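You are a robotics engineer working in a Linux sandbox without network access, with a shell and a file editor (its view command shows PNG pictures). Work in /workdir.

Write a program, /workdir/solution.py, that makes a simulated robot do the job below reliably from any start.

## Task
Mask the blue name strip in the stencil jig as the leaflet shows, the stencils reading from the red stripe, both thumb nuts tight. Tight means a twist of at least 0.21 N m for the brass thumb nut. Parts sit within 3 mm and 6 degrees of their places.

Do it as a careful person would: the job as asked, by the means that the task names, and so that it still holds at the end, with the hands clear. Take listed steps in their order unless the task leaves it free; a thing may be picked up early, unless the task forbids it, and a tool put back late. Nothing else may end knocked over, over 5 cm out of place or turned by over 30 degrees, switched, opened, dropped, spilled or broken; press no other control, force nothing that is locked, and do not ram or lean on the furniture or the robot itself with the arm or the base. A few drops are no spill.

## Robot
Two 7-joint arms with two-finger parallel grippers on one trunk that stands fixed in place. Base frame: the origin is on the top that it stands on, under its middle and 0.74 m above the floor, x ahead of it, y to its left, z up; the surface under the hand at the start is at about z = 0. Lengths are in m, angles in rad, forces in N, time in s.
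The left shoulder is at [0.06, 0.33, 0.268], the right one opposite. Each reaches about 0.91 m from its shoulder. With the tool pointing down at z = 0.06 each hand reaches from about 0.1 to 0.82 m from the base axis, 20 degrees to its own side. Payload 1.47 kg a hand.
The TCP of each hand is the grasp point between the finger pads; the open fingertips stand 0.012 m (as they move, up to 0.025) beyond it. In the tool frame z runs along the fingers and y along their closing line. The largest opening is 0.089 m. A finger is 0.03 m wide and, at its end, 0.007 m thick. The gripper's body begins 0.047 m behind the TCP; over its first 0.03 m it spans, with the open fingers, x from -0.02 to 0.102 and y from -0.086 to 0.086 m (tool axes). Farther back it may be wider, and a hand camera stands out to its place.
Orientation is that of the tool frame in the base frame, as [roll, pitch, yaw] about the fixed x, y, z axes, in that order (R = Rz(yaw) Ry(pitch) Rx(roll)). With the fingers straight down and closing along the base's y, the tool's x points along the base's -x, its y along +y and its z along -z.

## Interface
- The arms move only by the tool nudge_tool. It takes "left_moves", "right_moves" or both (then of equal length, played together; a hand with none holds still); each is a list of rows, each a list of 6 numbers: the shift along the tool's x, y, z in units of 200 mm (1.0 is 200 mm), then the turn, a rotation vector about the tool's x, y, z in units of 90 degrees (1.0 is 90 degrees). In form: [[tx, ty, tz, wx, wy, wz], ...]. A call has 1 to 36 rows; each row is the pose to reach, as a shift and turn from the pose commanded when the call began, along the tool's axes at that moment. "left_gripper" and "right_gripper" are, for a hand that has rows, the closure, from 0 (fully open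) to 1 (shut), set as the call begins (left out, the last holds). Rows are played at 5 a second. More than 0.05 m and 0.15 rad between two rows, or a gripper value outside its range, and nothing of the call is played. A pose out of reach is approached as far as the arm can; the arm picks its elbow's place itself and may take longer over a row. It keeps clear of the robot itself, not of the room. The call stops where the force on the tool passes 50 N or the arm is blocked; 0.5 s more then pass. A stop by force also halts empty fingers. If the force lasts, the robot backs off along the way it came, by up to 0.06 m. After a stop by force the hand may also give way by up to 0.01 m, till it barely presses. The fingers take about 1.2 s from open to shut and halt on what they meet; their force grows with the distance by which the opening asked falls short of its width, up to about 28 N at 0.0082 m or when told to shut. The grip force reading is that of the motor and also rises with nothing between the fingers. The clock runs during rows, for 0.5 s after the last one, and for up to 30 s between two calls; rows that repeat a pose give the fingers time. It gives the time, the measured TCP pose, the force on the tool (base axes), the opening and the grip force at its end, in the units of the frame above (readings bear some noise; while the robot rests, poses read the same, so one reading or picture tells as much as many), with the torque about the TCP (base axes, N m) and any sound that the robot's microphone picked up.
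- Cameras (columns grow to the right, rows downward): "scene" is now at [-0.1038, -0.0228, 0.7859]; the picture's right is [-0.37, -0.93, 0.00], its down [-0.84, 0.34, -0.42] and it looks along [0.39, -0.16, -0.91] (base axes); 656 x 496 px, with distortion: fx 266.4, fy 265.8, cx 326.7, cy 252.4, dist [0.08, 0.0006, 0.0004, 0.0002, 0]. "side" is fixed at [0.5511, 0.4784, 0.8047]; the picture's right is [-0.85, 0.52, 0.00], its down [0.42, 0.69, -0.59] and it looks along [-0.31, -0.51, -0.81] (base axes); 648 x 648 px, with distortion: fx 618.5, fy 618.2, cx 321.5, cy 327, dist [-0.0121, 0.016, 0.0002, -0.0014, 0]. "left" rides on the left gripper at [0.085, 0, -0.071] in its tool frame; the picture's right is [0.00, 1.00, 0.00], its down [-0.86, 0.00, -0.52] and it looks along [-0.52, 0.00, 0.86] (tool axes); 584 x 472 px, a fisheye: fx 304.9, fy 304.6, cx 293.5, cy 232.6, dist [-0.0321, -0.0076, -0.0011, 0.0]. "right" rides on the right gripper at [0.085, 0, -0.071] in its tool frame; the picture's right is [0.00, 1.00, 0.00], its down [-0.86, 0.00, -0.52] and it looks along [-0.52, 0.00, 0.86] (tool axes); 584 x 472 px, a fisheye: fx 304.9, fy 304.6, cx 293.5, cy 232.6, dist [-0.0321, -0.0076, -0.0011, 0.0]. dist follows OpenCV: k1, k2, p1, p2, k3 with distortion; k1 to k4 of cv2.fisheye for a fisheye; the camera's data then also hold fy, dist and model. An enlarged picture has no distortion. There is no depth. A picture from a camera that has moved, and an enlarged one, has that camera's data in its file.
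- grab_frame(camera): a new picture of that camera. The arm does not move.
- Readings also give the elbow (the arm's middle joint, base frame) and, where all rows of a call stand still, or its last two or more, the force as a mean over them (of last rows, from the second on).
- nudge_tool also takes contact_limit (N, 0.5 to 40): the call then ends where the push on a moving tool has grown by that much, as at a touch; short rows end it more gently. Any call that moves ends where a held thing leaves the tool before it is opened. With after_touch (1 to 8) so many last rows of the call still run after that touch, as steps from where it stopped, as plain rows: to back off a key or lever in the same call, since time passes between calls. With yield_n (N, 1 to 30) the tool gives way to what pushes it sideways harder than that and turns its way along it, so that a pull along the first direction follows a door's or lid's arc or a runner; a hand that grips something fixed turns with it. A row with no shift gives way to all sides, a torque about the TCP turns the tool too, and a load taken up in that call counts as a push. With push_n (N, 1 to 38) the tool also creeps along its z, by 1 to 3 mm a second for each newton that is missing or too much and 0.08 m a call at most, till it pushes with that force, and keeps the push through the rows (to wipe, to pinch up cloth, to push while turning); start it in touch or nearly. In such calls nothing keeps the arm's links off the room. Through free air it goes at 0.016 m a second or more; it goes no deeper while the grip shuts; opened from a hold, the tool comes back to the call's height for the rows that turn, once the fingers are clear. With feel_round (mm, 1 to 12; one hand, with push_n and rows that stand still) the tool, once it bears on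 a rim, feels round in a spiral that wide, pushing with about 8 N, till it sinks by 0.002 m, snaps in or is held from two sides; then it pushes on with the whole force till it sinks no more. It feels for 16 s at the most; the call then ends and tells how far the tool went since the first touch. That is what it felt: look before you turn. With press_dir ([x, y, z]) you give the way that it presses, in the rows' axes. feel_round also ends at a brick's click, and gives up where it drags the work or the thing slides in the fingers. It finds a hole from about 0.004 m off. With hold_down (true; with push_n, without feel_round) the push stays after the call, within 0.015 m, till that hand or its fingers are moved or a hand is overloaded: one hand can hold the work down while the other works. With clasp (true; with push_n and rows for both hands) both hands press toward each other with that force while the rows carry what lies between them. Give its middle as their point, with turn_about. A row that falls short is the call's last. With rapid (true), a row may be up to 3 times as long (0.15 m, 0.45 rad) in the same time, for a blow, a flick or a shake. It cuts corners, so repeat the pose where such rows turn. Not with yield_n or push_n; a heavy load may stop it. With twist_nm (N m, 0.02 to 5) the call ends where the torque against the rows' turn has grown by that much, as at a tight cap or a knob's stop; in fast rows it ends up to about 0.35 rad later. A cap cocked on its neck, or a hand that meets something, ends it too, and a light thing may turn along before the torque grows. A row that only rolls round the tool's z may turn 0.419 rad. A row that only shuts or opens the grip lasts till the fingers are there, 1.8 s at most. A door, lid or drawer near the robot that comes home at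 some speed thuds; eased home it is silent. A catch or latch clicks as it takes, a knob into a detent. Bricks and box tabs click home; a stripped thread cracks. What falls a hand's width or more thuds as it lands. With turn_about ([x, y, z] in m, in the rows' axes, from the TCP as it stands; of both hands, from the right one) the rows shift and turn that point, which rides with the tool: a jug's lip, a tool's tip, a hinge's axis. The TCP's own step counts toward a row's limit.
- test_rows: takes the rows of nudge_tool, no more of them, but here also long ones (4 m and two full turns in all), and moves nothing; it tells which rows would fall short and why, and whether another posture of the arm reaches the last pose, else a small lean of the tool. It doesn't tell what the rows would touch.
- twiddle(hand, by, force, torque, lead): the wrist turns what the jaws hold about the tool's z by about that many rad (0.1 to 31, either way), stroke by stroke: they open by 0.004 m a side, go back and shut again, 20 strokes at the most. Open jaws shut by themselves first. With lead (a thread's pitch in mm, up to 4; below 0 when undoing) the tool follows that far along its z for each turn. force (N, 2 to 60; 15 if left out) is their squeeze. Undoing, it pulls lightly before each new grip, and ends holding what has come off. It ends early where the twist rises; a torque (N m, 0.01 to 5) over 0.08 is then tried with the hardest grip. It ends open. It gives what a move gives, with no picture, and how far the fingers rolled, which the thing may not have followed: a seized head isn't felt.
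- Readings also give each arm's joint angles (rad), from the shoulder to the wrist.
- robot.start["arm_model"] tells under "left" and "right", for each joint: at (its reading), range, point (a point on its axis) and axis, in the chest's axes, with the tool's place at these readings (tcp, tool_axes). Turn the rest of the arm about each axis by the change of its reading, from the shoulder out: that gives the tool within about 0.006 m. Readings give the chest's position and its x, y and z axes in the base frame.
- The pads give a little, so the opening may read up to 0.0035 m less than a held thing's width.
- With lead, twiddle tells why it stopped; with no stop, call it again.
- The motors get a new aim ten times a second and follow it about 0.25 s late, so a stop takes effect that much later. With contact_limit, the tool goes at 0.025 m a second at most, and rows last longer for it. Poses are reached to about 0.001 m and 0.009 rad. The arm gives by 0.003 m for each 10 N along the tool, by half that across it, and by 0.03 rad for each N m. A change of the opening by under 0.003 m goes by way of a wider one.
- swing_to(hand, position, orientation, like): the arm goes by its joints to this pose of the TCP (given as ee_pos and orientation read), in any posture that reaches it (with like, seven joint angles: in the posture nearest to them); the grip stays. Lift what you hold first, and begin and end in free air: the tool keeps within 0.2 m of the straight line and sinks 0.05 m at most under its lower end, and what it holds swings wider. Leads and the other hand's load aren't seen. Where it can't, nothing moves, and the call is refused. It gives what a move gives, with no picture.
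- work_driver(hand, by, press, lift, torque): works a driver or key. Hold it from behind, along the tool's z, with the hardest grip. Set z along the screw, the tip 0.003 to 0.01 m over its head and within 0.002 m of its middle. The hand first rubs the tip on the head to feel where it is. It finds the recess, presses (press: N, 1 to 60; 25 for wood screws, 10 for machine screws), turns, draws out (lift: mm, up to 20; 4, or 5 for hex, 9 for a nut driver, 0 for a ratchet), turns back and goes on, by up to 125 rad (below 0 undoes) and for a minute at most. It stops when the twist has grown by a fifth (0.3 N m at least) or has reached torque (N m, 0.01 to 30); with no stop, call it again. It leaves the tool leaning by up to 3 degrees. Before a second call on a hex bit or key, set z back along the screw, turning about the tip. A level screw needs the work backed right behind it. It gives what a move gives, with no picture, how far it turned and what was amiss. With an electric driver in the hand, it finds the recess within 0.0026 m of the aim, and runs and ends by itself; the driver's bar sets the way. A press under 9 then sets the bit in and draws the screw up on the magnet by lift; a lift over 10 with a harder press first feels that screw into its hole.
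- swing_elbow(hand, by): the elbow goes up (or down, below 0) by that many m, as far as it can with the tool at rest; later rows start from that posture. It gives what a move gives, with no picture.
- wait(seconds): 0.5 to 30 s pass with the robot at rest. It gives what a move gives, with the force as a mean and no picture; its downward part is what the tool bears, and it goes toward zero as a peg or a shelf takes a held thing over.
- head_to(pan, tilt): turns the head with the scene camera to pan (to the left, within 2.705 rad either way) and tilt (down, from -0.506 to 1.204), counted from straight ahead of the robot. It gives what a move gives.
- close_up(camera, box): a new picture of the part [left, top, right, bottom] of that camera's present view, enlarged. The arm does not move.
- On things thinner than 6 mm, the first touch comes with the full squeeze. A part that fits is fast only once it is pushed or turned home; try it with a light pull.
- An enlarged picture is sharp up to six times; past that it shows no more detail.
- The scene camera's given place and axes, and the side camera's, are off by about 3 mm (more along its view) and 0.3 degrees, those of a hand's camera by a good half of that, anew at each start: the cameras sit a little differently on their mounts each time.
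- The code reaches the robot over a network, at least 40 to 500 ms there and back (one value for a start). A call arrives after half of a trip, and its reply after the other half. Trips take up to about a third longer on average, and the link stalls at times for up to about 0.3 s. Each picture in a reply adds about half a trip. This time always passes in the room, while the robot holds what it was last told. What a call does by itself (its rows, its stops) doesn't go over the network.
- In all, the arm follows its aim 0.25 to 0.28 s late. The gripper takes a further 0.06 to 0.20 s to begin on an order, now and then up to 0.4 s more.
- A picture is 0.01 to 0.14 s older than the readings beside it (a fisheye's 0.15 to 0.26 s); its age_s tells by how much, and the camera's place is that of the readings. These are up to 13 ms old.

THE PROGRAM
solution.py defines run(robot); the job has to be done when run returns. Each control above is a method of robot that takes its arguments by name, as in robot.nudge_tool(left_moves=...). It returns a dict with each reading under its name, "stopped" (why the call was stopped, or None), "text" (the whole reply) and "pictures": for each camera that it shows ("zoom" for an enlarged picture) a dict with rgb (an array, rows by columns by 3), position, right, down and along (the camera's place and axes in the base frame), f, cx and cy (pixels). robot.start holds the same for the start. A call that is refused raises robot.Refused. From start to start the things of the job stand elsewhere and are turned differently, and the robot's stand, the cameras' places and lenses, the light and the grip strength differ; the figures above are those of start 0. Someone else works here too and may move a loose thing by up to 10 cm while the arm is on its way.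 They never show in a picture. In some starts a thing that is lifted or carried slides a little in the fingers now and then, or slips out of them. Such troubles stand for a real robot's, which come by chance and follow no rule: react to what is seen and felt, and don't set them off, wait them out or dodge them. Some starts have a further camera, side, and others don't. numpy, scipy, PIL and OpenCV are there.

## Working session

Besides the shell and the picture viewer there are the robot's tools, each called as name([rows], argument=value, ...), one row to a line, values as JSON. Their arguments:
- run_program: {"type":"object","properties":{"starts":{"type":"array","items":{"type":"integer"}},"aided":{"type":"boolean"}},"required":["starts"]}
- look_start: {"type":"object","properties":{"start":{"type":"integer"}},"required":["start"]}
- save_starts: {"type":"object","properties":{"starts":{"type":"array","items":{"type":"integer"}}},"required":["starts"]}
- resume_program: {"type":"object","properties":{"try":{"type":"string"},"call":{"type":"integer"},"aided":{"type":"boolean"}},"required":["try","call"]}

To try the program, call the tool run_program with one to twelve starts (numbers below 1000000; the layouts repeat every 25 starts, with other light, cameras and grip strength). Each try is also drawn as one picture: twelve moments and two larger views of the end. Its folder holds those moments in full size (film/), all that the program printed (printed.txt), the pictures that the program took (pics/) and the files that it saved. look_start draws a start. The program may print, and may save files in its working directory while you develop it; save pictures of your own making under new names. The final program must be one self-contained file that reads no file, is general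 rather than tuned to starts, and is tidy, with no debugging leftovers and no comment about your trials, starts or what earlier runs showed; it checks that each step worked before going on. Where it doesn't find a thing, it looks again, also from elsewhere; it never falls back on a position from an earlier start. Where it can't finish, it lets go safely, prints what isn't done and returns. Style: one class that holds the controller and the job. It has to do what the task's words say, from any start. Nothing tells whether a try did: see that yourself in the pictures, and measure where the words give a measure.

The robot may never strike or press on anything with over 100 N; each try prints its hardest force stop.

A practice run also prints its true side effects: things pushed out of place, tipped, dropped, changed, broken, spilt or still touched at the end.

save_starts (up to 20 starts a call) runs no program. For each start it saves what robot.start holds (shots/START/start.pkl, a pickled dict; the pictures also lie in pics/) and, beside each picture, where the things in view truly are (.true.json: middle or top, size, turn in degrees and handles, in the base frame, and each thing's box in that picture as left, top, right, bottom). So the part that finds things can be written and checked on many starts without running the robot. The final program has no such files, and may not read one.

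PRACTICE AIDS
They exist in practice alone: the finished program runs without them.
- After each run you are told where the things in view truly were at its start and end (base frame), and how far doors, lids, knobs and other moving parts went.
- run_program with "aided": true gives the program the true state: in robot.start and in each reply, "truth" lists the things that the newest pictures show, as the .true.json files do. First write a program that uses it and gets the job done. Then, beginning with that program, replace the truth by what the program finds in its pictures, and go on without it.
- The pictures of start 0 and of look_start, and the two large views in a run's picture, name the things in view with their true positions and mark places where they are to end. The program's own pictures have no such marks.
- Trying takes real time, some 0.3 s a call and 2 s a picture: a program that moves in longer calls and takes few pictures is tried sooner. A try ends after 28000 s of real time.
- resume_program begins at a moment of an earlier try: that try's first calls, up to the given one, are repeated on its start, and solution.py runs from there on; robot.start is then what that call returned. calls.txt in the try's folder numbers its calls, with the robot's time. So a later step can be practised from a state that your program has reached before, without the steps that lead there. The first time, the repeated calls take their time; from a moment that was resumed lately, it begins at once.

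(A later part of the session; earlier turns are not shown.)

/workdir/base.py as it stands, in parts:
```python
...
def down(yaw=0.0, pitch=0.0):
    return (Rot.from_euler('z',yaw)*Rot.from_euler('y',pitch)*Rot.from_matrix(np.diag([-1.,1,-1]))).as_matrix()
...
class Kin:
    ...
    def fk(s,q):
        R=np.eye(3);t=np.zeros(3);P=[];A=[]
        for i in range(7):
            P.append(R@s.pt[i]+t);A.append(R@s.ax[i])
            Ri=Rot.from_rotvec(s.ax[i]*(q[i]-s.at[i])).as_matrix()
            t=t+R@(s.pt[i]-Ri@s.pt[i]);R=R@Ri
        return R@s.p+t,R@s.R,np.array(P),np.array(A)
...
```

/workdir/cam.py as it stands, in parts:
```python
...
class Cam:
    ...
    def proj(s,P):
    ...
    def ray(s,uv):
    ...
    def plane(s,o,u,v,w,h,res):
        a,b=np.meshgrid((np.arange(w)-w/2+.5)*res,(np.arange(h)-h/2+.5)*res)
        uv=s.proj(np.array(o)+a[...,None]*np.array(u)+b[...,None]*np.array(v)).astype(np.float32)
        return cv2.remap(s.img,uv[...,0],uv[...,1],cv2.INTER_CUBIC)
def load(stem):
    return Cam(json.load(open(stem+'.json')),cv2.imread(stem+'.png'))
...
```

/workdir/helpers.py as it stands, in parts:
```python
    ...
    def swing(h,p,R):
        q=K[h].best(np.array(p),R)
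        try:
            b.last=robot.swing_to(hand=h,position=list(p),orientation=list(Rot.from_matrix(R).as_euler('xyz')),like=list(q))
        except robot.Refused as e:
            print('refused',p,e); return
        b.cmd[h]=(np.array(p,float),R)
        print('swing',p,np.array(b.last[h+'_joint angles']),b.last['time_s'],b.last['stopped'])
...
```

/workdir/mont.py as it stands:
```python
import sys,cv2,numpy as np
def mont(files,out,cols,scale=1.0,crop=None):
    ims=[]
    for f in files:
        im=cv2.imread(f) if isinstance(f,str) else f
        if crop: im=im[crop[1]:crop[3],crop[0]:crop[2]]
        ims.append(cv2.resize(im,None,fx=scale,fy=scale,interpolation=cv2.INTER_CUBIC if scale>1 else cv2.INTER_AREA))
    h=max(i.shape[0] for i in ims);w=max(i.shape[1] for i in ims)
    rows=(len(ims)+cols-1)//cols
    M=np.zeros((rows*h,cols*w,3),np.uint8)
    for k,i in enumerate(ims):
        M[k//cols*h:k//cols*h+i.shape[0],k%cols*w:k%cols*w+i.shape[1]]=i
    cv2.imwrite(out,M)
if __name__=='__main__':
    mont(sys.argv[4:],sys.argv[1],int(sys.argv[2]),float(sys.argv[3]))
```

View /workdir/v/a.png

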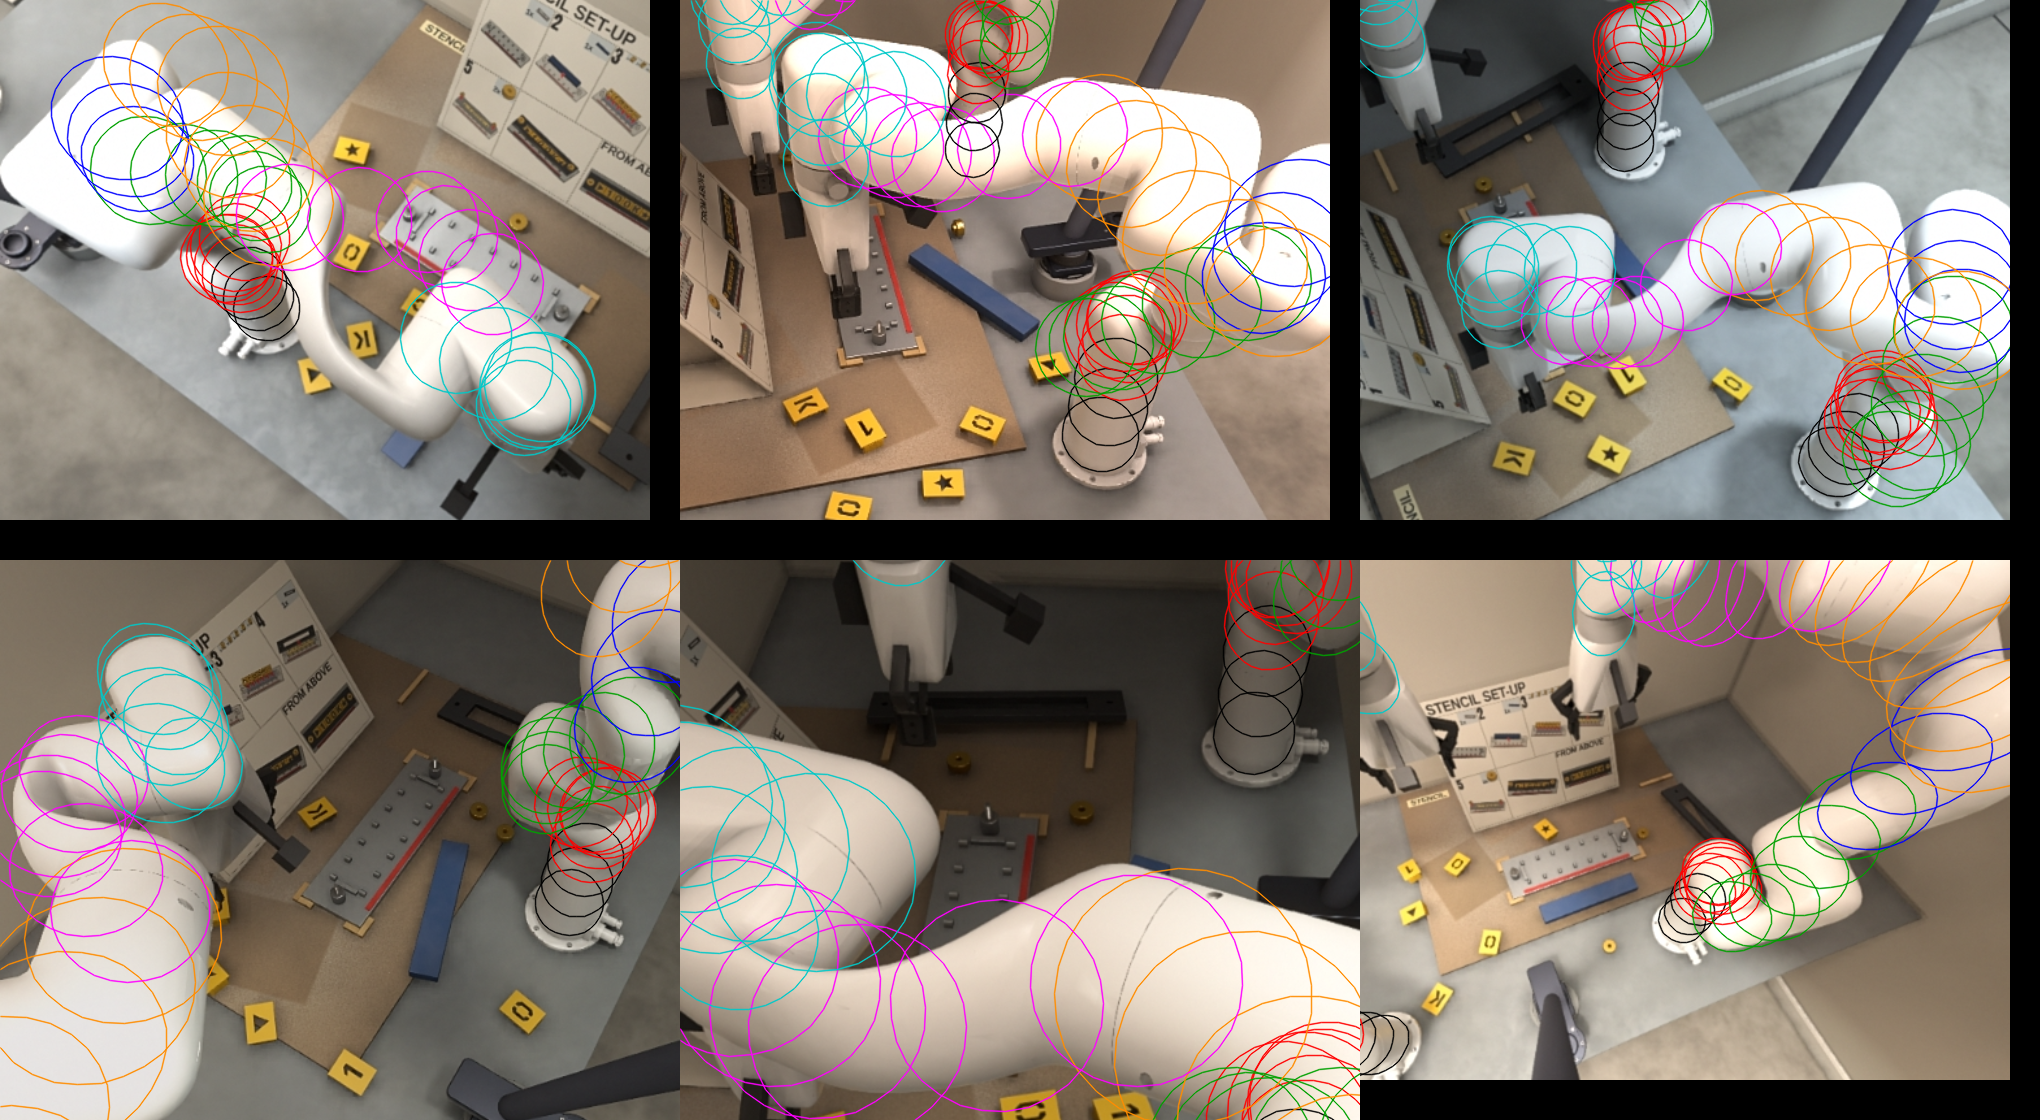

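```bash
cd /workdir; cat base.py helpers.py > solution.py; cat >> solution.py <<'E'
    def toq(h,q,n):
        q0=np.array(b.last[h+'_joint angles'])
        for k in range(1,n+1):
            qq=q0+(np.array(q)-q0)*k/n; p,R,_,_=K[h].fk(qq)
            try: b.last=robot.swing_to(hand=h,position=list(p),orientation=list(Rot.from_matrix(R).as_euler('xyz')),like=list(qq)); b.cmd[h]=(p,R)
            except robot.Refused as e: print('refused',qq,e)
        print('toq',b.last[h+'_joint angles'],b.last['time_s'])
    def test(h,p,R):
        p0,R0=b.cmd[h]; d=R0.T@(np.array(p)-p0); w=Rot.from_matrix(R0.T@R).as_rotvec()
        r=robot.test_rows(**{h+'_moves':[list(np.r_[d/0.2,w/(np.pi/2)])]}); print('test',h,p,{k:v for k,v in r.items() if k not in('truth','text','pictures')})
    toq('right',[0,0.05,0,0.1,0,0.1,0],3)
    swing('left',[0.25,0.33,0.2],down(0.5))
    for p in([0.22,0.33,0.05],[0.18,0.33,0.05],[0.25,0.1,0.05],[0.15,0.0,0.05],[0.1,0.0,0.05],[0.1,-0.15,0.05],[0.14,-0.27,0.05],[0.09,-0.05,0.05]):
        test('left',p,down(np.pi))
    swing('left',[0.30,0.25,0.55],down(-1.95,-1.0)); shot('left')
    toq('right',[1.57,0.05,0,0.1,0,0.1,0],1); shot('left')
    swing('left',[0.25,0.20,0.25],down(-2.0,-0.9)); shot('left')
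    swing('left',[0.12,0.17,0.25],down(-2.2,-0.6)); shot('left')
E
```

```text
(no output)
```

run_program(starts=[0,19,14,8], aided=true)

```text
start 0: the program ran to its end; ended at 24 s after 20 calls; force stops 0; side effects: none; picture: runs/011_start0/film.png
truly, at the start (base frame, m): blue name strip middle [0.202, -0.16, 0.019], turned -90.0 degrees; arrow stencil middle [0.319, 0.231, 0.015], turned -176.0 degrees; one stencil middle [0.434, 0.219, 0.015], turned 106.0 degrees; zero stencil middle [0.405, 0.108, 0.019], turned 36.0 degrees; zero stencil middle [0.182, 0.087, 0.019], turned -117.0 degrees; letter stencil middle [0.108, 0.22, 0.01], turned 41.0 degrees; star stencil middle [0.423, -0.128, 0.019], turned -71.0 degrees; black clamp frame middle [0.262, -0.531, 0.019], turned -168.0 degrees; brass thumb nut middle [0.319, -0.36, 0.018], turned 97.0 degrees; brass thumb nut middle [0.076, -0.158, 0.009], turned -121.0 degrees; stencil leaflet middle [0.586, -0.16, 0.142], turned -90.0 degrees; stencil jig middle [0.322, -0.16, 0.036], turned -90.0 degrees; stencil work board middle [0.422, -0.16, 0.009], turned -90.0 degrees
truly, at the end (base frame, m): blue name strip middle [0.202, -0.16, 0.019], turned -90.0 degrees; arrow stencil middle [0.319, 0.231, 0.015], turned -176.0 degrees; one stencil middle [0.434, 0.219, 0.015], turned 106.0 degrees; zero stencil middle [0.405, 0.108, 0.019], turned 36.0 degrees; zero stencil middle [0.182, 0.087, 0.019], turned -117.0 degrees; letter stencil middle [0.108, 0.22, 0.01], turned 41.0 degrees; star stencil middle [0.423, -0.128, 0.019], turned -71.0 degrees; black clamp frame middle [0.262, -0.531, 0.019], turned -168.0 degrees; brass thumb nut middle [0.319, -0.36, 0.018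], turned 97.0 degrees; brass thumb nut middle [0.076, -0.158, 0.009], turned -121.0 degrees
toq [-0.019, 0.052, 0.019, 0.098, -0.026, 0.101, 0.026] 6.2
swing [0.25, 0.33, 0.2] [ 0.052 -1.112 -0.049  2.901 -0.04   1.347 -2.601] 8.1 None
test left [0.22, 0.33, 0.05] {'stopped': None, 'left hand would fall short': 'row 1 (row 1: joint 2, 4 at its end (1 is at the shoulder); short by 0.013 m and 0.192 rad; another posture of the arm reaches the last pose)'}
test left [0.18, 0.33, 0.05] {'stopped': None, 'left hand would fall short': 'row 1 (row 1: joint 2, 4 at its end (1 is at the shoulder); short by 0.051 m and 0.785 rad; no clear posture reaches the last pose from here; it does with the tool turned by [-0.192, 0.192, 0.0] rad about the base axes)'}
test left [0.25, 0.1, 0.05] {'stopped': None, 'every row is in reach': ''}
test left [0.15, 0.0, 0.05] {'stopped': None, 'every row is in reach': ''}
test left [0.1, 0.0, 0.05] {'stopped': None, 'every row is in reach': ''}
test left [0.1, -0.15, 0.05] {'stopped': None, 'every row is in reach': ''}
test left [0.14, -0.27, 0.05] {'stopped': None, 'left hand would fall short': 'row 1 (row 1: the arm would meet the other arm; short by 0.056 m and 0.227 rad; no clear posture reaches the last pose from here)'}
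test left [0.09, -0.05, 0.05] {'stopped': None, 'every row is in reach': ''}
swing [0.3, 0.25, 0.55] [-0.557 -0.33   0.059  1.698  0.948  2.407  1.201] 15.0 None
toq [1.449, 0.044, 0.176, 0.112, -0.103, 0.096, 0.049] 18.8
swing [0.25, 0.2, 0.25] [ 0.159 -0.66  -0.291  2.704  0.6    1.557  0.948] 21.1 None
swing [0.12, 0.17, 0.25] [ 0.613 -1.351 -0.201  2.923  0.401  1.599  1.522] 23.2 None

start 19: the program ran to its end; ended at 22 s after 20 calls; force stops 0; side effects: none; picture: runs/011_start19/film.png
truly, at the start (base frame, m): blue name strip middle [0.252, -0.11, 0.019], turned -90.0 degrees; arrow stencil middle [0.516, 0.196, 0.019], turned -170.0 degrees; one stencil middle [0.186, 0.19, 0.015], turned 116.0 degrees; zero stencil middle [0.278, 0.278, 0.015], turned 55.0 degrees; zero stencil middle [0.485, 0.114, 0.019], turned -114.0 degrees; letter stencil middle [0.47, 0.032, 0.019], turned 4.0 degrees; star stencil middle [0.415, 0.25, 0.015], turned 14.0 degrees; black clamp frame middle [0.392, -0.425, 0.022], turned 0.0 degrees; brass thumb nut middle [0.238, -0.27, 0.018], turned 98.0 degrees; brass thumb nut middle [0.508, -0.202, 0.018], turned 80.0 degrees; stencil jig middle [0.372, -0.11, 0.036], turned -90.0 degrees; stencil work board middle [0.472, -0.11, 0.009], turned -90.0 degrees; stencil leaflet middle [0.636, -0.11, 0.142], turned -90.0 degrees
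truly, at the end (base frame, m): blue name strip middle [0.252, -0.11, 0.019], turned -90.0 degrees; arrow stencil middle [0.516, 0.196, 0.019], turned -170.0 degrees; one stencil middle [0.186, 0.19, 0.015], turned 116.0 degrees; zero stencil middle [0.278, 0.278, 0.015], turned 55.0 degrees; zero stencil middle [0.485, 0.114, 0.019], turned -114.0 degrees; letter stencil middle [0.47, 0.032, 0.019], turned 4.0 degrees; star stencil middle [0.415, 0.25, 0.015], turned 14.0 degrees; black clamp frame middle [0.392, -0.425, 0.022], turned 0.0 degrees; brass thumb nut middle [0.238, -0.27, 0.018], turned 98.0 degrees; brass thumb nut middle [0.508, -0.202, 0.018], turned 80.0 degrees; stencil jig middle [0.372, -0.11, 0.036], turned -90.0 degrees
toq [-0.002, 0.049, -0.002, 0.101, -0.005, 0.101, 0.01] 5.4
swing [0.25, 0.33, 0.2] [ 0.054 -1.103 -0.051  2.897 -0.042  1.344 -2.602] 7.4 None
test left [0.22, 0.33, 0.05] {'stopped': None, 'left hand would fall short': 'row 1 (row 1: joint 2, 4 at its end (1 is at the shoulder); short by 0.012 m and 0.192 rad; another posture of the arm reaches the last pose)'}
test left [0.18, 0.33, 0.05] {'stopped': None, 'left hand would fall short': 'row 1 (row 1: joint 2, 4 at its end (1 is at the shoulder); short by 0.051 m and 0.785 rad; no clear posture reaches the last pose from here; it does with the tool turned by [-0.192, 0.192, 0.0] rad about the base axes)'}
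test left [0.25, 0.1, 0.05] {'stopped': None, 'every row is in reach': ''}
test left [0.15, 0.0, 0.05] {'stopped': None, 'every row is in reach': ''}
test left [0.1, 0.0, 0.05] {'stopped': None, 'every row is in reach': ''}
test left [0.1, -0.15, 0.05] {'stopped': None, 'every row is in reach': ''}
test left [0.14, -0.27, 0.05] {'stopped': None, 'left hand would fall short': 'row 1 (row 1: the arm would meet the other arm; short by 0.055 m and 0.227 rad; no clear posture reaches the last pose from here)'}
test left [0.09, -0.05, 0.05] {'stopped': None, 'every row is in reach': ''}
swing [0.3, 0.25, 0.55] [-0.564 -0.33   0.059  1.7    0.953  2.407  1.204] 14.1 None
toq [1.494, 0.054, 0.152, 0.093, -0.115, 0.103, 0.044] 17.0
swing [0.25, 0.2, 0.25] [ 0.162 -0.658 -0.298  2.702  0.599  1.56   0.948] 19.4 None
swing [0.12, 0.17, 0.25] [ 0.611 -1.351 -0.201  2.923  0.401  1.6    1.518] 21.4 None

start 14: the program ran to its end; ended at 25 s after 20 calls; force stops 0; side effects: none; picture: runs/011_start14/film.png
truly, at the start (base frame, m): blue name strip middle [0.216, -0.086, 0.019], turned 95.0 degrees; arrow stencil middle [0.144, 0.201, 0.01], turned -127.0 degrees; one stencil middle [0.197, 0.108, 0.015], turned -78.0 degrees; zero stencil middle [0.536, 0.166, 0.019], turned -44.0 degrees; zero stencil middle [0.356, 0.214, 0.019], turned -131.0 degrees; letter stencil middle [0.403, 0.337, 0.01], turned 39.0 degrees; star stencil middle [0.436, 0.161, 0.019], turned -107.0 degrees; black clamp frame middle [0.417, -0.46, 0.019], turned 25.0 degrees; brass thumb nut middle [0.221, -0.304, 0.018], turned -13.0 degrees; brass thumb nut middle [0.484, -0.148, 0.018], turned -123.0 degrees; stencil leaflet middle [0.636, -0.11, 0.142], turned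 -90.0 degrees; stencil jig middle [0.372, -0.11, 0.036], turned -90.0 degrees; stencil work board middle [0.472, -0.11, 0.009], turned -90.0 degrees
truly, at the end (base frame, m): blue name strip middle [0.216, -0.086, 0.019], turned 95.0 degrees; arrow stencil middle [0.144, 0.201, 0.01], turned -127.0 degrees; one stencil middle [0.197, 0.108, 0.015], turned -78.0 degrees; zero stencil middle [0.536, 0.166, 0.019], turned -44.0 degrees; zero stencil middle [0.356, 0.214, 0.019], turned -131.0 degrees; letter stencil middle [0.403, 0.337, 0.01], turned 39.0 degrees; star stencil middle [0.436, 0.161, 0.019], turned -107.0 degrees; black clamp frame middle [0.417, -0.46, 0.019], turned 25.0 degrees; brass thumb nut middle [0.221, -0.304, 0.018], turned -13.0 degrees; brass thumb nut middle [0.484, -0.148, 0.018], turned -123.0 degrees; stencil jig middle [0.372, -0.11, 0.036], turned -90.0 degrees
toq [-0.002, 0.056, -0.009, 0.091, 0.01, 0.106, 0.0] 5.9
swing [0.25, 0.33, 0.2] [ 0.054 -1.105 -0.044  2.899 -0.042  1.344 -2.595] 7.8 None
test left [0.22, 0.33, 0.05] {'stopped': None, 'left hand would fall short': 'row 1 (row 1: joint 2, 4 at its end (1 is at the shoulder); short by 0.013 m and 0.192 rad; another posture of the arm reaches the last pose)'}
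test left [0.18, 0.33, 0.05] {'stopped': None, 'left hand would fall short': 'row 1 (row 1: joint 2, 4 at its end (1 is at the shoulder); short by 0.051 m and 0.785 rad; no clear posture reaches the last pose from here; it does with the tool turned by [-0.192, 0.192, 0.0] rad about the base axes)'}
test left [0.25, 0.1, 0.05] {'stopped': None, 'every row is in reach': ''}
test left [0.15, 0.0, 0.05] {'stopped': None, 'every row is in reach': ''}
test left [0.1, 0.0, 0.05] {'stopped': None, 'every row is in reach': ''}
test left [0.1, -0.15, 0.05] {'stopped': None, 'every row is in reach': ''}
test left [0.14, -0.27, 0.05] {'stopped': None, 'left hand would fall short': 'row 1 (row 1: the arm would meet the other arm; short by 0.056 m and 0.227 rad; no clear posture reaches the last pose from here)'}
test left [0.09, -0.05, 0.05] {'stopped': None, 'every row is in reach': ''}
swing [0.3, 0.25, 0.55] [-0.555 -0.33   0.054  1.7    0.949  2.405  1.201] 15.7 None
toq [1.492, 0.051, 0.138, 0.096, -0.099, 0.105, 0.04] 19.0
swing [0.25, 0.2, 0.25] [ 0.157 -0.66  -0.295  2.702  0.599  1.559  0.949] 21.7 None
swing [0.12, 0.17, 0.25] [ 0.613 -1.351 -0.201  2.922  0.401  1.6    1.52 ] 24.0 None

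start 8: the program ran to its end; ended at 28 s after 20 calls; force stops 0; side effects: none; picture: runs/011_start8/film.png
truly, at the start (base frame, m): blue name strip middle [0.188, -0.101, 0.016], turned 70.0 degrees; arrow stencil middle [0.469, 0.02, 0.019], turned -23.0 degrees; one stencil middle [0.406, 0.334, 0.01], turned -13.0 degrees; zero stencil middle [0.317, 0.316, 0.01], turned 119.0 degrees; zero stencil middle [0.136, 0.097, 0.01], turned 31.0 degrees; letter stencil middle [0.547, 0.153, 0.019], turned -117.0 degrees; star stencil middle [0.466, 0.192, 0.019], turned -95.0 degrees; black clamp frame middle [0.409, -0.507, 0.013], turned -108.0 degrees; brass thumb nut middle [0.258, -0.265, 0.018], turned 142.0 degrees; brass thumb nut middle [0.463, -0.113, 0.018], turned -108.0 degrees; stencil jig middle [0.372, -0.11, 0.036], turned -90.0 degrees; stencil work board middle [0.472, -0.11, 0.009], turned -90.0 degrees; stencil leaflet middle [0.636, -0.11, 0.142], turned -90.0 degrees
truly, at the end (base frame, m): blue name strip middle [0.188, -0.101, 0.016], turned 70.0 degrees; arrow stencil middle [0.469, 0.02, 0.019], turned -23.0 degrees; one stencil middle [0.406, 0.334, 0.01], turned -13.0 degrees; zero stencil middle [0.317, 0.316, 0.01], turned 119.0 degrees; zero stencil middle [0.136, 0.097, 0.01], turned 31.0 degrees; letter stencil middle [0.547, 0.153, 0.019], turned -117.0 degrees; star stencil middle [0.466, 0.192, 0.019], turned -95.0 degrees; black clamp frame middle [0.409, -0.507, 0.013], turned -108.0 degrees; brass thumb nut middle [0.258, -0.265, 0.018], turned 142.0 degrees; brass thumb nut middle [0.463, -0.113, 0.018], turned -108.0 degrees; stencil jig middle [0.372, -0.11, 0.036], turned -90.0 degrees
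toq [-0.005, 0.052, -0.005, 0.099, -0.005, 0.099, 0.017] 6.0
swing [0.25, 0.33, 0.2] [ 0.054 -1.098 -0.049  2.896 -0.042  1.346 -2.602] 8.4 None
test left [0.22, 0.33, 0.05] {'stopped': None, 'left hand would fall short': 'row 1 (row 1: joint 2, 4 at its end (1 is at the shoulder); short by 0.013 m and 0.192 rad; another posture of the arm reaches the last pose)'}
test left [0.18, 0.33, 0.05] {'stopped': None, 'left hand would fall short': 'row 1 (row 1: joint 2, 4 at its end (1 is at the shoulder); short by 0.051 m and 0.785 rad; no clear posture reaches the last pose from here; it does with the tool turned by [-0.192, 0.192, 0.0] rad about the base axes)'}
test left [0.25, 0.1, 0.05] {'stopped': None, 'every row is in reach': ''}
test left [0.15, 0.0, 0.05] {'stopped': None, 'every row is in reach': ''}
test left [0.1, 0.0, 0.05] {'stopped': None, 'every row is in reach': ''}
test left [0.1, -0.15, 0.05] {'stopped': None, 'every row is in reach': ''}
test left [0.14, -0.27, 0.05] {'stopped': None, 'left hand would fall short': 'row 1 (row 1: the arm would meet the other arm; short by 0.056 m and 0.227 rad; no clear posture reaches the last pose from here)'}
test left [0.09, -0.05, 0.05] {'stopped': None, 'every row is in reach': ''}
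swing [0.3, 0.25, 0.55] [-0.56  -0.33   0.059  1.696  0.946  2.405  1.203] 17.7 None
toq [1.506, 0.056, 0.15, 0.089, -0.105, 0.108, 0.023] 21.3
swing [0.25, 0.2, 0.25] [ 0.164 -0.658 -0.297  2.702  0.599  1.557  0.946] 24.4 None
swing [0.12, 0.17, 0.25] [ 0.613 -1.349 -0.202  2.925  0.403  1.597  1.52 ] 27.1 None
```

```bash
cd /workdir; ls -ld --time-style=full-iso runs/* | tail -4; d=$(ls -d runs/*_start0 | tail -1); cat $d/printed.txt | cut -c1-500; ls $d/pics/*.png | xargs -n1 basename | tr '\n' ' '
```

```text
drwxr-xr-x 4 agent agent 4096 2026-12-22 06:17:04.854720179 +0000 runs/011_start0
drwxr-xr-x 4 agent agent 4096 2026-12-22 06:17:04.494720164 +0000 runs/011_start14
drwxr-xr-x 4 agent agent 4096 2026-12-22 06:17:03.182720109 +0000 runs/011_start19
drwxr-xr-x 4 agent agent 4096 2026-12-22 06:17:07.438720288 +0000 runs/011_start8
toq [-0.019, 0.052, 0.019, 0.098, -0.026, 0.101, 0.026] 6.2
swing [0.25, 0.33, 0.2] [ 0.052 -1.112 -0.049  2.901 -0.04   1.347 -2.601] 8.1 None
test left [0.22, 0.33, 0.05] {'stopped': None, 'left hand would fall short': 'row 1 (row 1: joint 2, 4 at its end (1 is at the shoulder); short by 0.013 m and 0.192 rad; another posture of the arm reaches the last pose)'}
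test left [0.18, 0.33, 0.05] {'stopped': None, 'left hand would fall short': 'row 1 (row 1: joint 2, 4 at its end (1 is at the shoulder); short by 0.051 m and 0.785 rad; no clear posture reaches the last pose from here; it does with the tool turned by [-0.192, 0.192, 0.0] rad about the base axes)'}
test left [0.25, 0.1, 0.05] {'stopped': None, 'every row is in reach': ''}
test left [0.15, 0.0, 0.05] {'stopped': None, 'every row is in reach': ''}
test left [0.1, 0.0, 0.05] {'stopped': None, 'every row is in reach': ''}
test left [0.1, -0.15, 0.05] {'stopped': None, 'every row is in reach': ''}
test left [0.14, -0.27, 0.05] {'stopped': None, 'left hand would fall short': 'row 1 (row 1: the arm would meet the other arm; short by 0.056 m and 0.227 rad; no clear posture reaches the last pose from here)'}
test left [0.09, -0.05, 0.05] {'stopped': None, 'every row is in reach': ''}
swing [0.3, 0.25, 0.55] [-0.557 -0.33   0.059  1.698  0.948  2.407  1.201] 15.0 None
toq [1.449, 0.044, 0.176, 0.112, -0.103, 0.096, 0.049] 18.8
swing [0.25, 0.2, 0.25] [ 0.159 -0.66  -0.291  2.704  0.6    1.557  0.948] 21.1 None
swing [0.12, 0.17, 0.25] [ 0.613 -1.351 -0.201  2.923  0.401  1.599  1.522] 23.2 None
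000_left.png 000_right.png 000_scene.png 000_side.png 016_left.png 018_left.png 021_left.png 023_left.png 
```

```bash
cd /workdir; python3 - <<'E'
from cam import *
from mont import mont
ims=[]
def grid(im,cx,cy,st):
    for k in range(-30,30):
        if 0<=cx+k*st<im.shape[1]: im[::4,cx+k*st]=(0,255,0) if k else (0,0,255)
        if 0<=cy+k*st<im.shape[0]: im[cy+k*st,::4]=(0,255,0) if k else (0,0,255)
for n in (16,18):
    C=load(f'runs/011_start0/pics/{n:03d}_left')
    im=C.plane([0.06,-0.33,0.5],[-1,0,0],[0,0,-1],400,1000,0.001); grid(im,200,1000,50); ims.append(im)
for n in (21,23):
    C=load(f'runs/011_start0/pics/{n:03d}_left')
    im=C.plane([0.0,0.0,0.25],[-1,0,0],[0,0,-1],500,1000,0.0005); grid(im,250,1000,40); ims.append(im)
mont(ims,'v/a.png',4)
E
```

```text
(no output)
```

View /workdir/v/a.png

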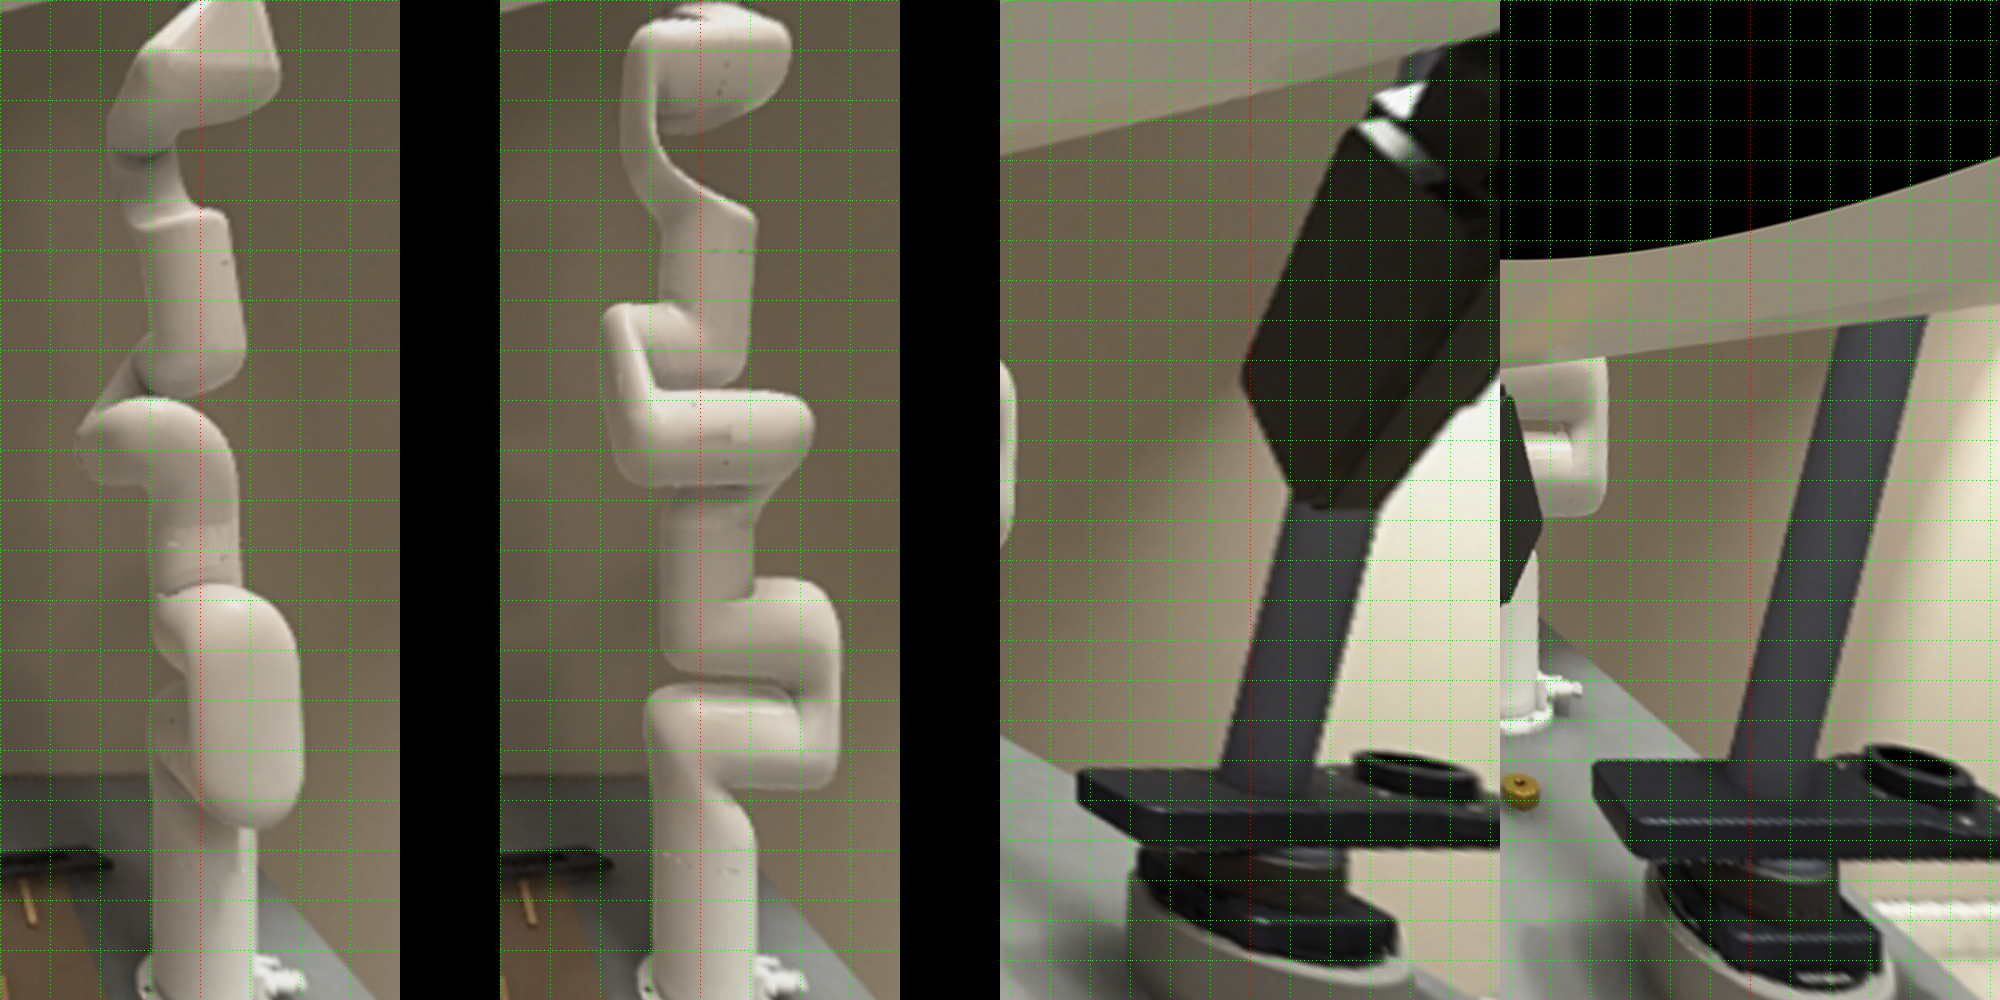

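```bash
cd /workdir; cat > meas2.py <<'E'
from cam import *
from mont import mont
from scipy.optimize import least_squares
from scipy.spatial.transform import Rotation as Rot
np.set_printoptions(precision=4,suppress=True)
L=lambda n:load(f'runs/005_start0/pics/{n:03d}_zoom')
def px(u,v,col,row): return np.array([583-(u-584*col),583-(v-584*row)],float)
W,H=0.0195,0.0265
obj=np.array([[-W,-H,0],[W,-H,0],[W,H,0],[-W,H,0]])
def pnp(c,uv,obj,x0):
    f=lambda x:(c.proj(Rot.from_rotvec(x[3:]).apply(obj)+x[:3])-uv).ravel()
    r=least_squares(f,x0); print(r.x,np.abs(r.fun).max()); return r.x[:3],Rot.from_rotvec(r.x[3:]).as_matrix()
ims=[]
for c,uv,x0 in ((L(28),[px(650,234,1,0),px(801,474,1,0),px(1102,235,1,0),px(935,43,1,0)],[.405,.108,.03,0,0,-2.5]),
  (L(37),[px(126,715,0,1),px(117,970,0,1),px(465,940,0,1),px(427,679,0,1)],[.32,.23,.03,0,0,3]),
  (L(40),[px(937,651,1,1),px(714,709,1,1),px(778,1035,1,1),px(1056,949,1,1)],[.43,.22,.03,0,0,1.8]),
  (L(46),[px(1385,1069,2,1),px(1664,969,2,1),px(1527,635,2,1),px(1278,714,2,1)],[.42,-.12,.03,0,0,-1.2]),
  (load('runs/008_start19/pics/057_right'),[np.array([583-(u-1168),471-(v-472)]) for u,v in((1529,677),(1515,604),(1391,603),(1378,677))],[.372,-.17,.06,0,0,-1.57])):
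    p,R=pnp(c,np.array(uv),obj,x0)
    im=c.plane(p,R[:,0],-R[:,1],440,560,0.0001)
    for k in range(-10,11):
        im[::5,220+k*20]=(255,0,0) if k%5 else (0,0,255)
    for k in range(-13,14): im[280+k*20,::5]=(255,0,0) if k%5 else (0,0,255)
    ims.append(im)
c=L(33); p,R=pnp(c,np.array([px(1666,301,2,0),px(1632,179,2,0),px(1285,179,2,0),px(1252,301,2,0)]),obj,[.405,.108,.03,0,0,.6])
def on(uv,axis,val):
    o=R.T@(c.p-p); d=R.T@c.ray(uv); return (o+d*(val-o[axis])/d[axis])*1000
print('plate bottom',on(px(1460,320,2,0),0,-W))
for x in(-0.0145,-0.015,-0.014): print('leg',[on(px(*q,2,0),0,x) for q in((1262,330),(1289,330),(1283,408),(1626,330),(1655,330))])
c=L(40); p,R=pnp(c,np.array([px(937,651,1,1),px(714,709,1,1),px(778,1035,1,1),px(1056,949,1,1)]),obj,[.43,.22,.03,0,0,1.8])
print([on(px(*q,1,1),1,0.026) for q in((817,1030),(1018,970),(920,1031))])
c=L(22); fo=np.array([[.165,.04,0],[.165,-.04,0],[.116,-.04,0],[.116,.04,0]])
p,R=pnp(c,np.array([px(1264,690,2,1),px(1577,655,2,1),px(1640,851,2,1),px(1284,928,2,1)]),fo,[.26,-.53,.03,0,0,.2])
print([on(px(*q,2,1),2,0) for q in((1389,908),(1556,869),(1427,750),(1469,747),(1447,727),(1450,770))])
im=c.plane(p+R[:,0]*0.14,-R[:,1],-R[:,0],440,560,0.0002); ims.append(im)
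mont(ims,'v/a.png',3)
E
python3 meas2.py
```

```text
[ 0.406   0.1078  0.0284  0.0061  0.011  -2.5047] 0.8218473005103419
[ 0.32    0.2327  0.0233 -0.0258  0.2861  3.1908] 0.48649141689071485
[0.4362 0.2195 0.0242 0.1342 0.1915 1.8318] 0.6737166015271043
[ 0.423  -0.1288  0.0294 -0.0345 -0.0008 -1.243 ] 0.534479815024099
[ 0.3744 -0.1676  0.063  -0.0101 -0.0549 -1.5534] 0.2342281349316977
[ 0.4062  0.1087  0.0287  0.0031 -0.004   0.6354] 0.29767649337225066
plate bottom [-19.5     -0.1147  -2.786 ]
leg [array([-14.5   ,  26.3504,  -7.1313]), array([-14.5   ,  22.741 ,  -7.1323]), array([-14.5   ,  24.3683, -19.584 ]), array([-14.5   , -22.3625,  -7.1452]), array([-14.5   , -26.2484,  -7.1463])]
leg [array([-15.    ,  26.2668,  -6.8446]), array([-15.    ,  22.669 ,  -6.8457]), array([-15.    ,  24.2911, -19.2573]), array([-15.    , -22.2893,  -6.8585]), array([-15.    , -26.1626,  -6.8596])]
leg [array([-14.    ,  26.4341,  -7.4179]), array([-14.    ,  22.813 ,  -7.4189]), array([-14.    ,  24.4456, -19.9108]), array([-14.    , -22.4358,  -7.4319]), array([-14.    , -26.3342,  -7.433 ])]
[0.4362 0.2195 0.0242 0.1342 0.1915 1.8318] 0.6737166015271043
[array([14.5393, 26.    , -4.3552]), array([-14.4442,  26.    ,  -5.3293]), array([  0.2729,  26.    , -18.8402])]
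[ 0.2633 -0.5315  0.0228  0.2134  0.0184  0.2039] 1.1723291663412283
[array([115.558 ,  18.9827,   0.    ]), array([116.201 , -18.8052,   0.    ]), array([145.9583,   4.7518,   0.    ]), array([145.2004,  -5.3969,   0.    ]), array([150.6043,  -1.1382,   0.    ]), array([140.6897,   0.3092,   0.    ])]
```

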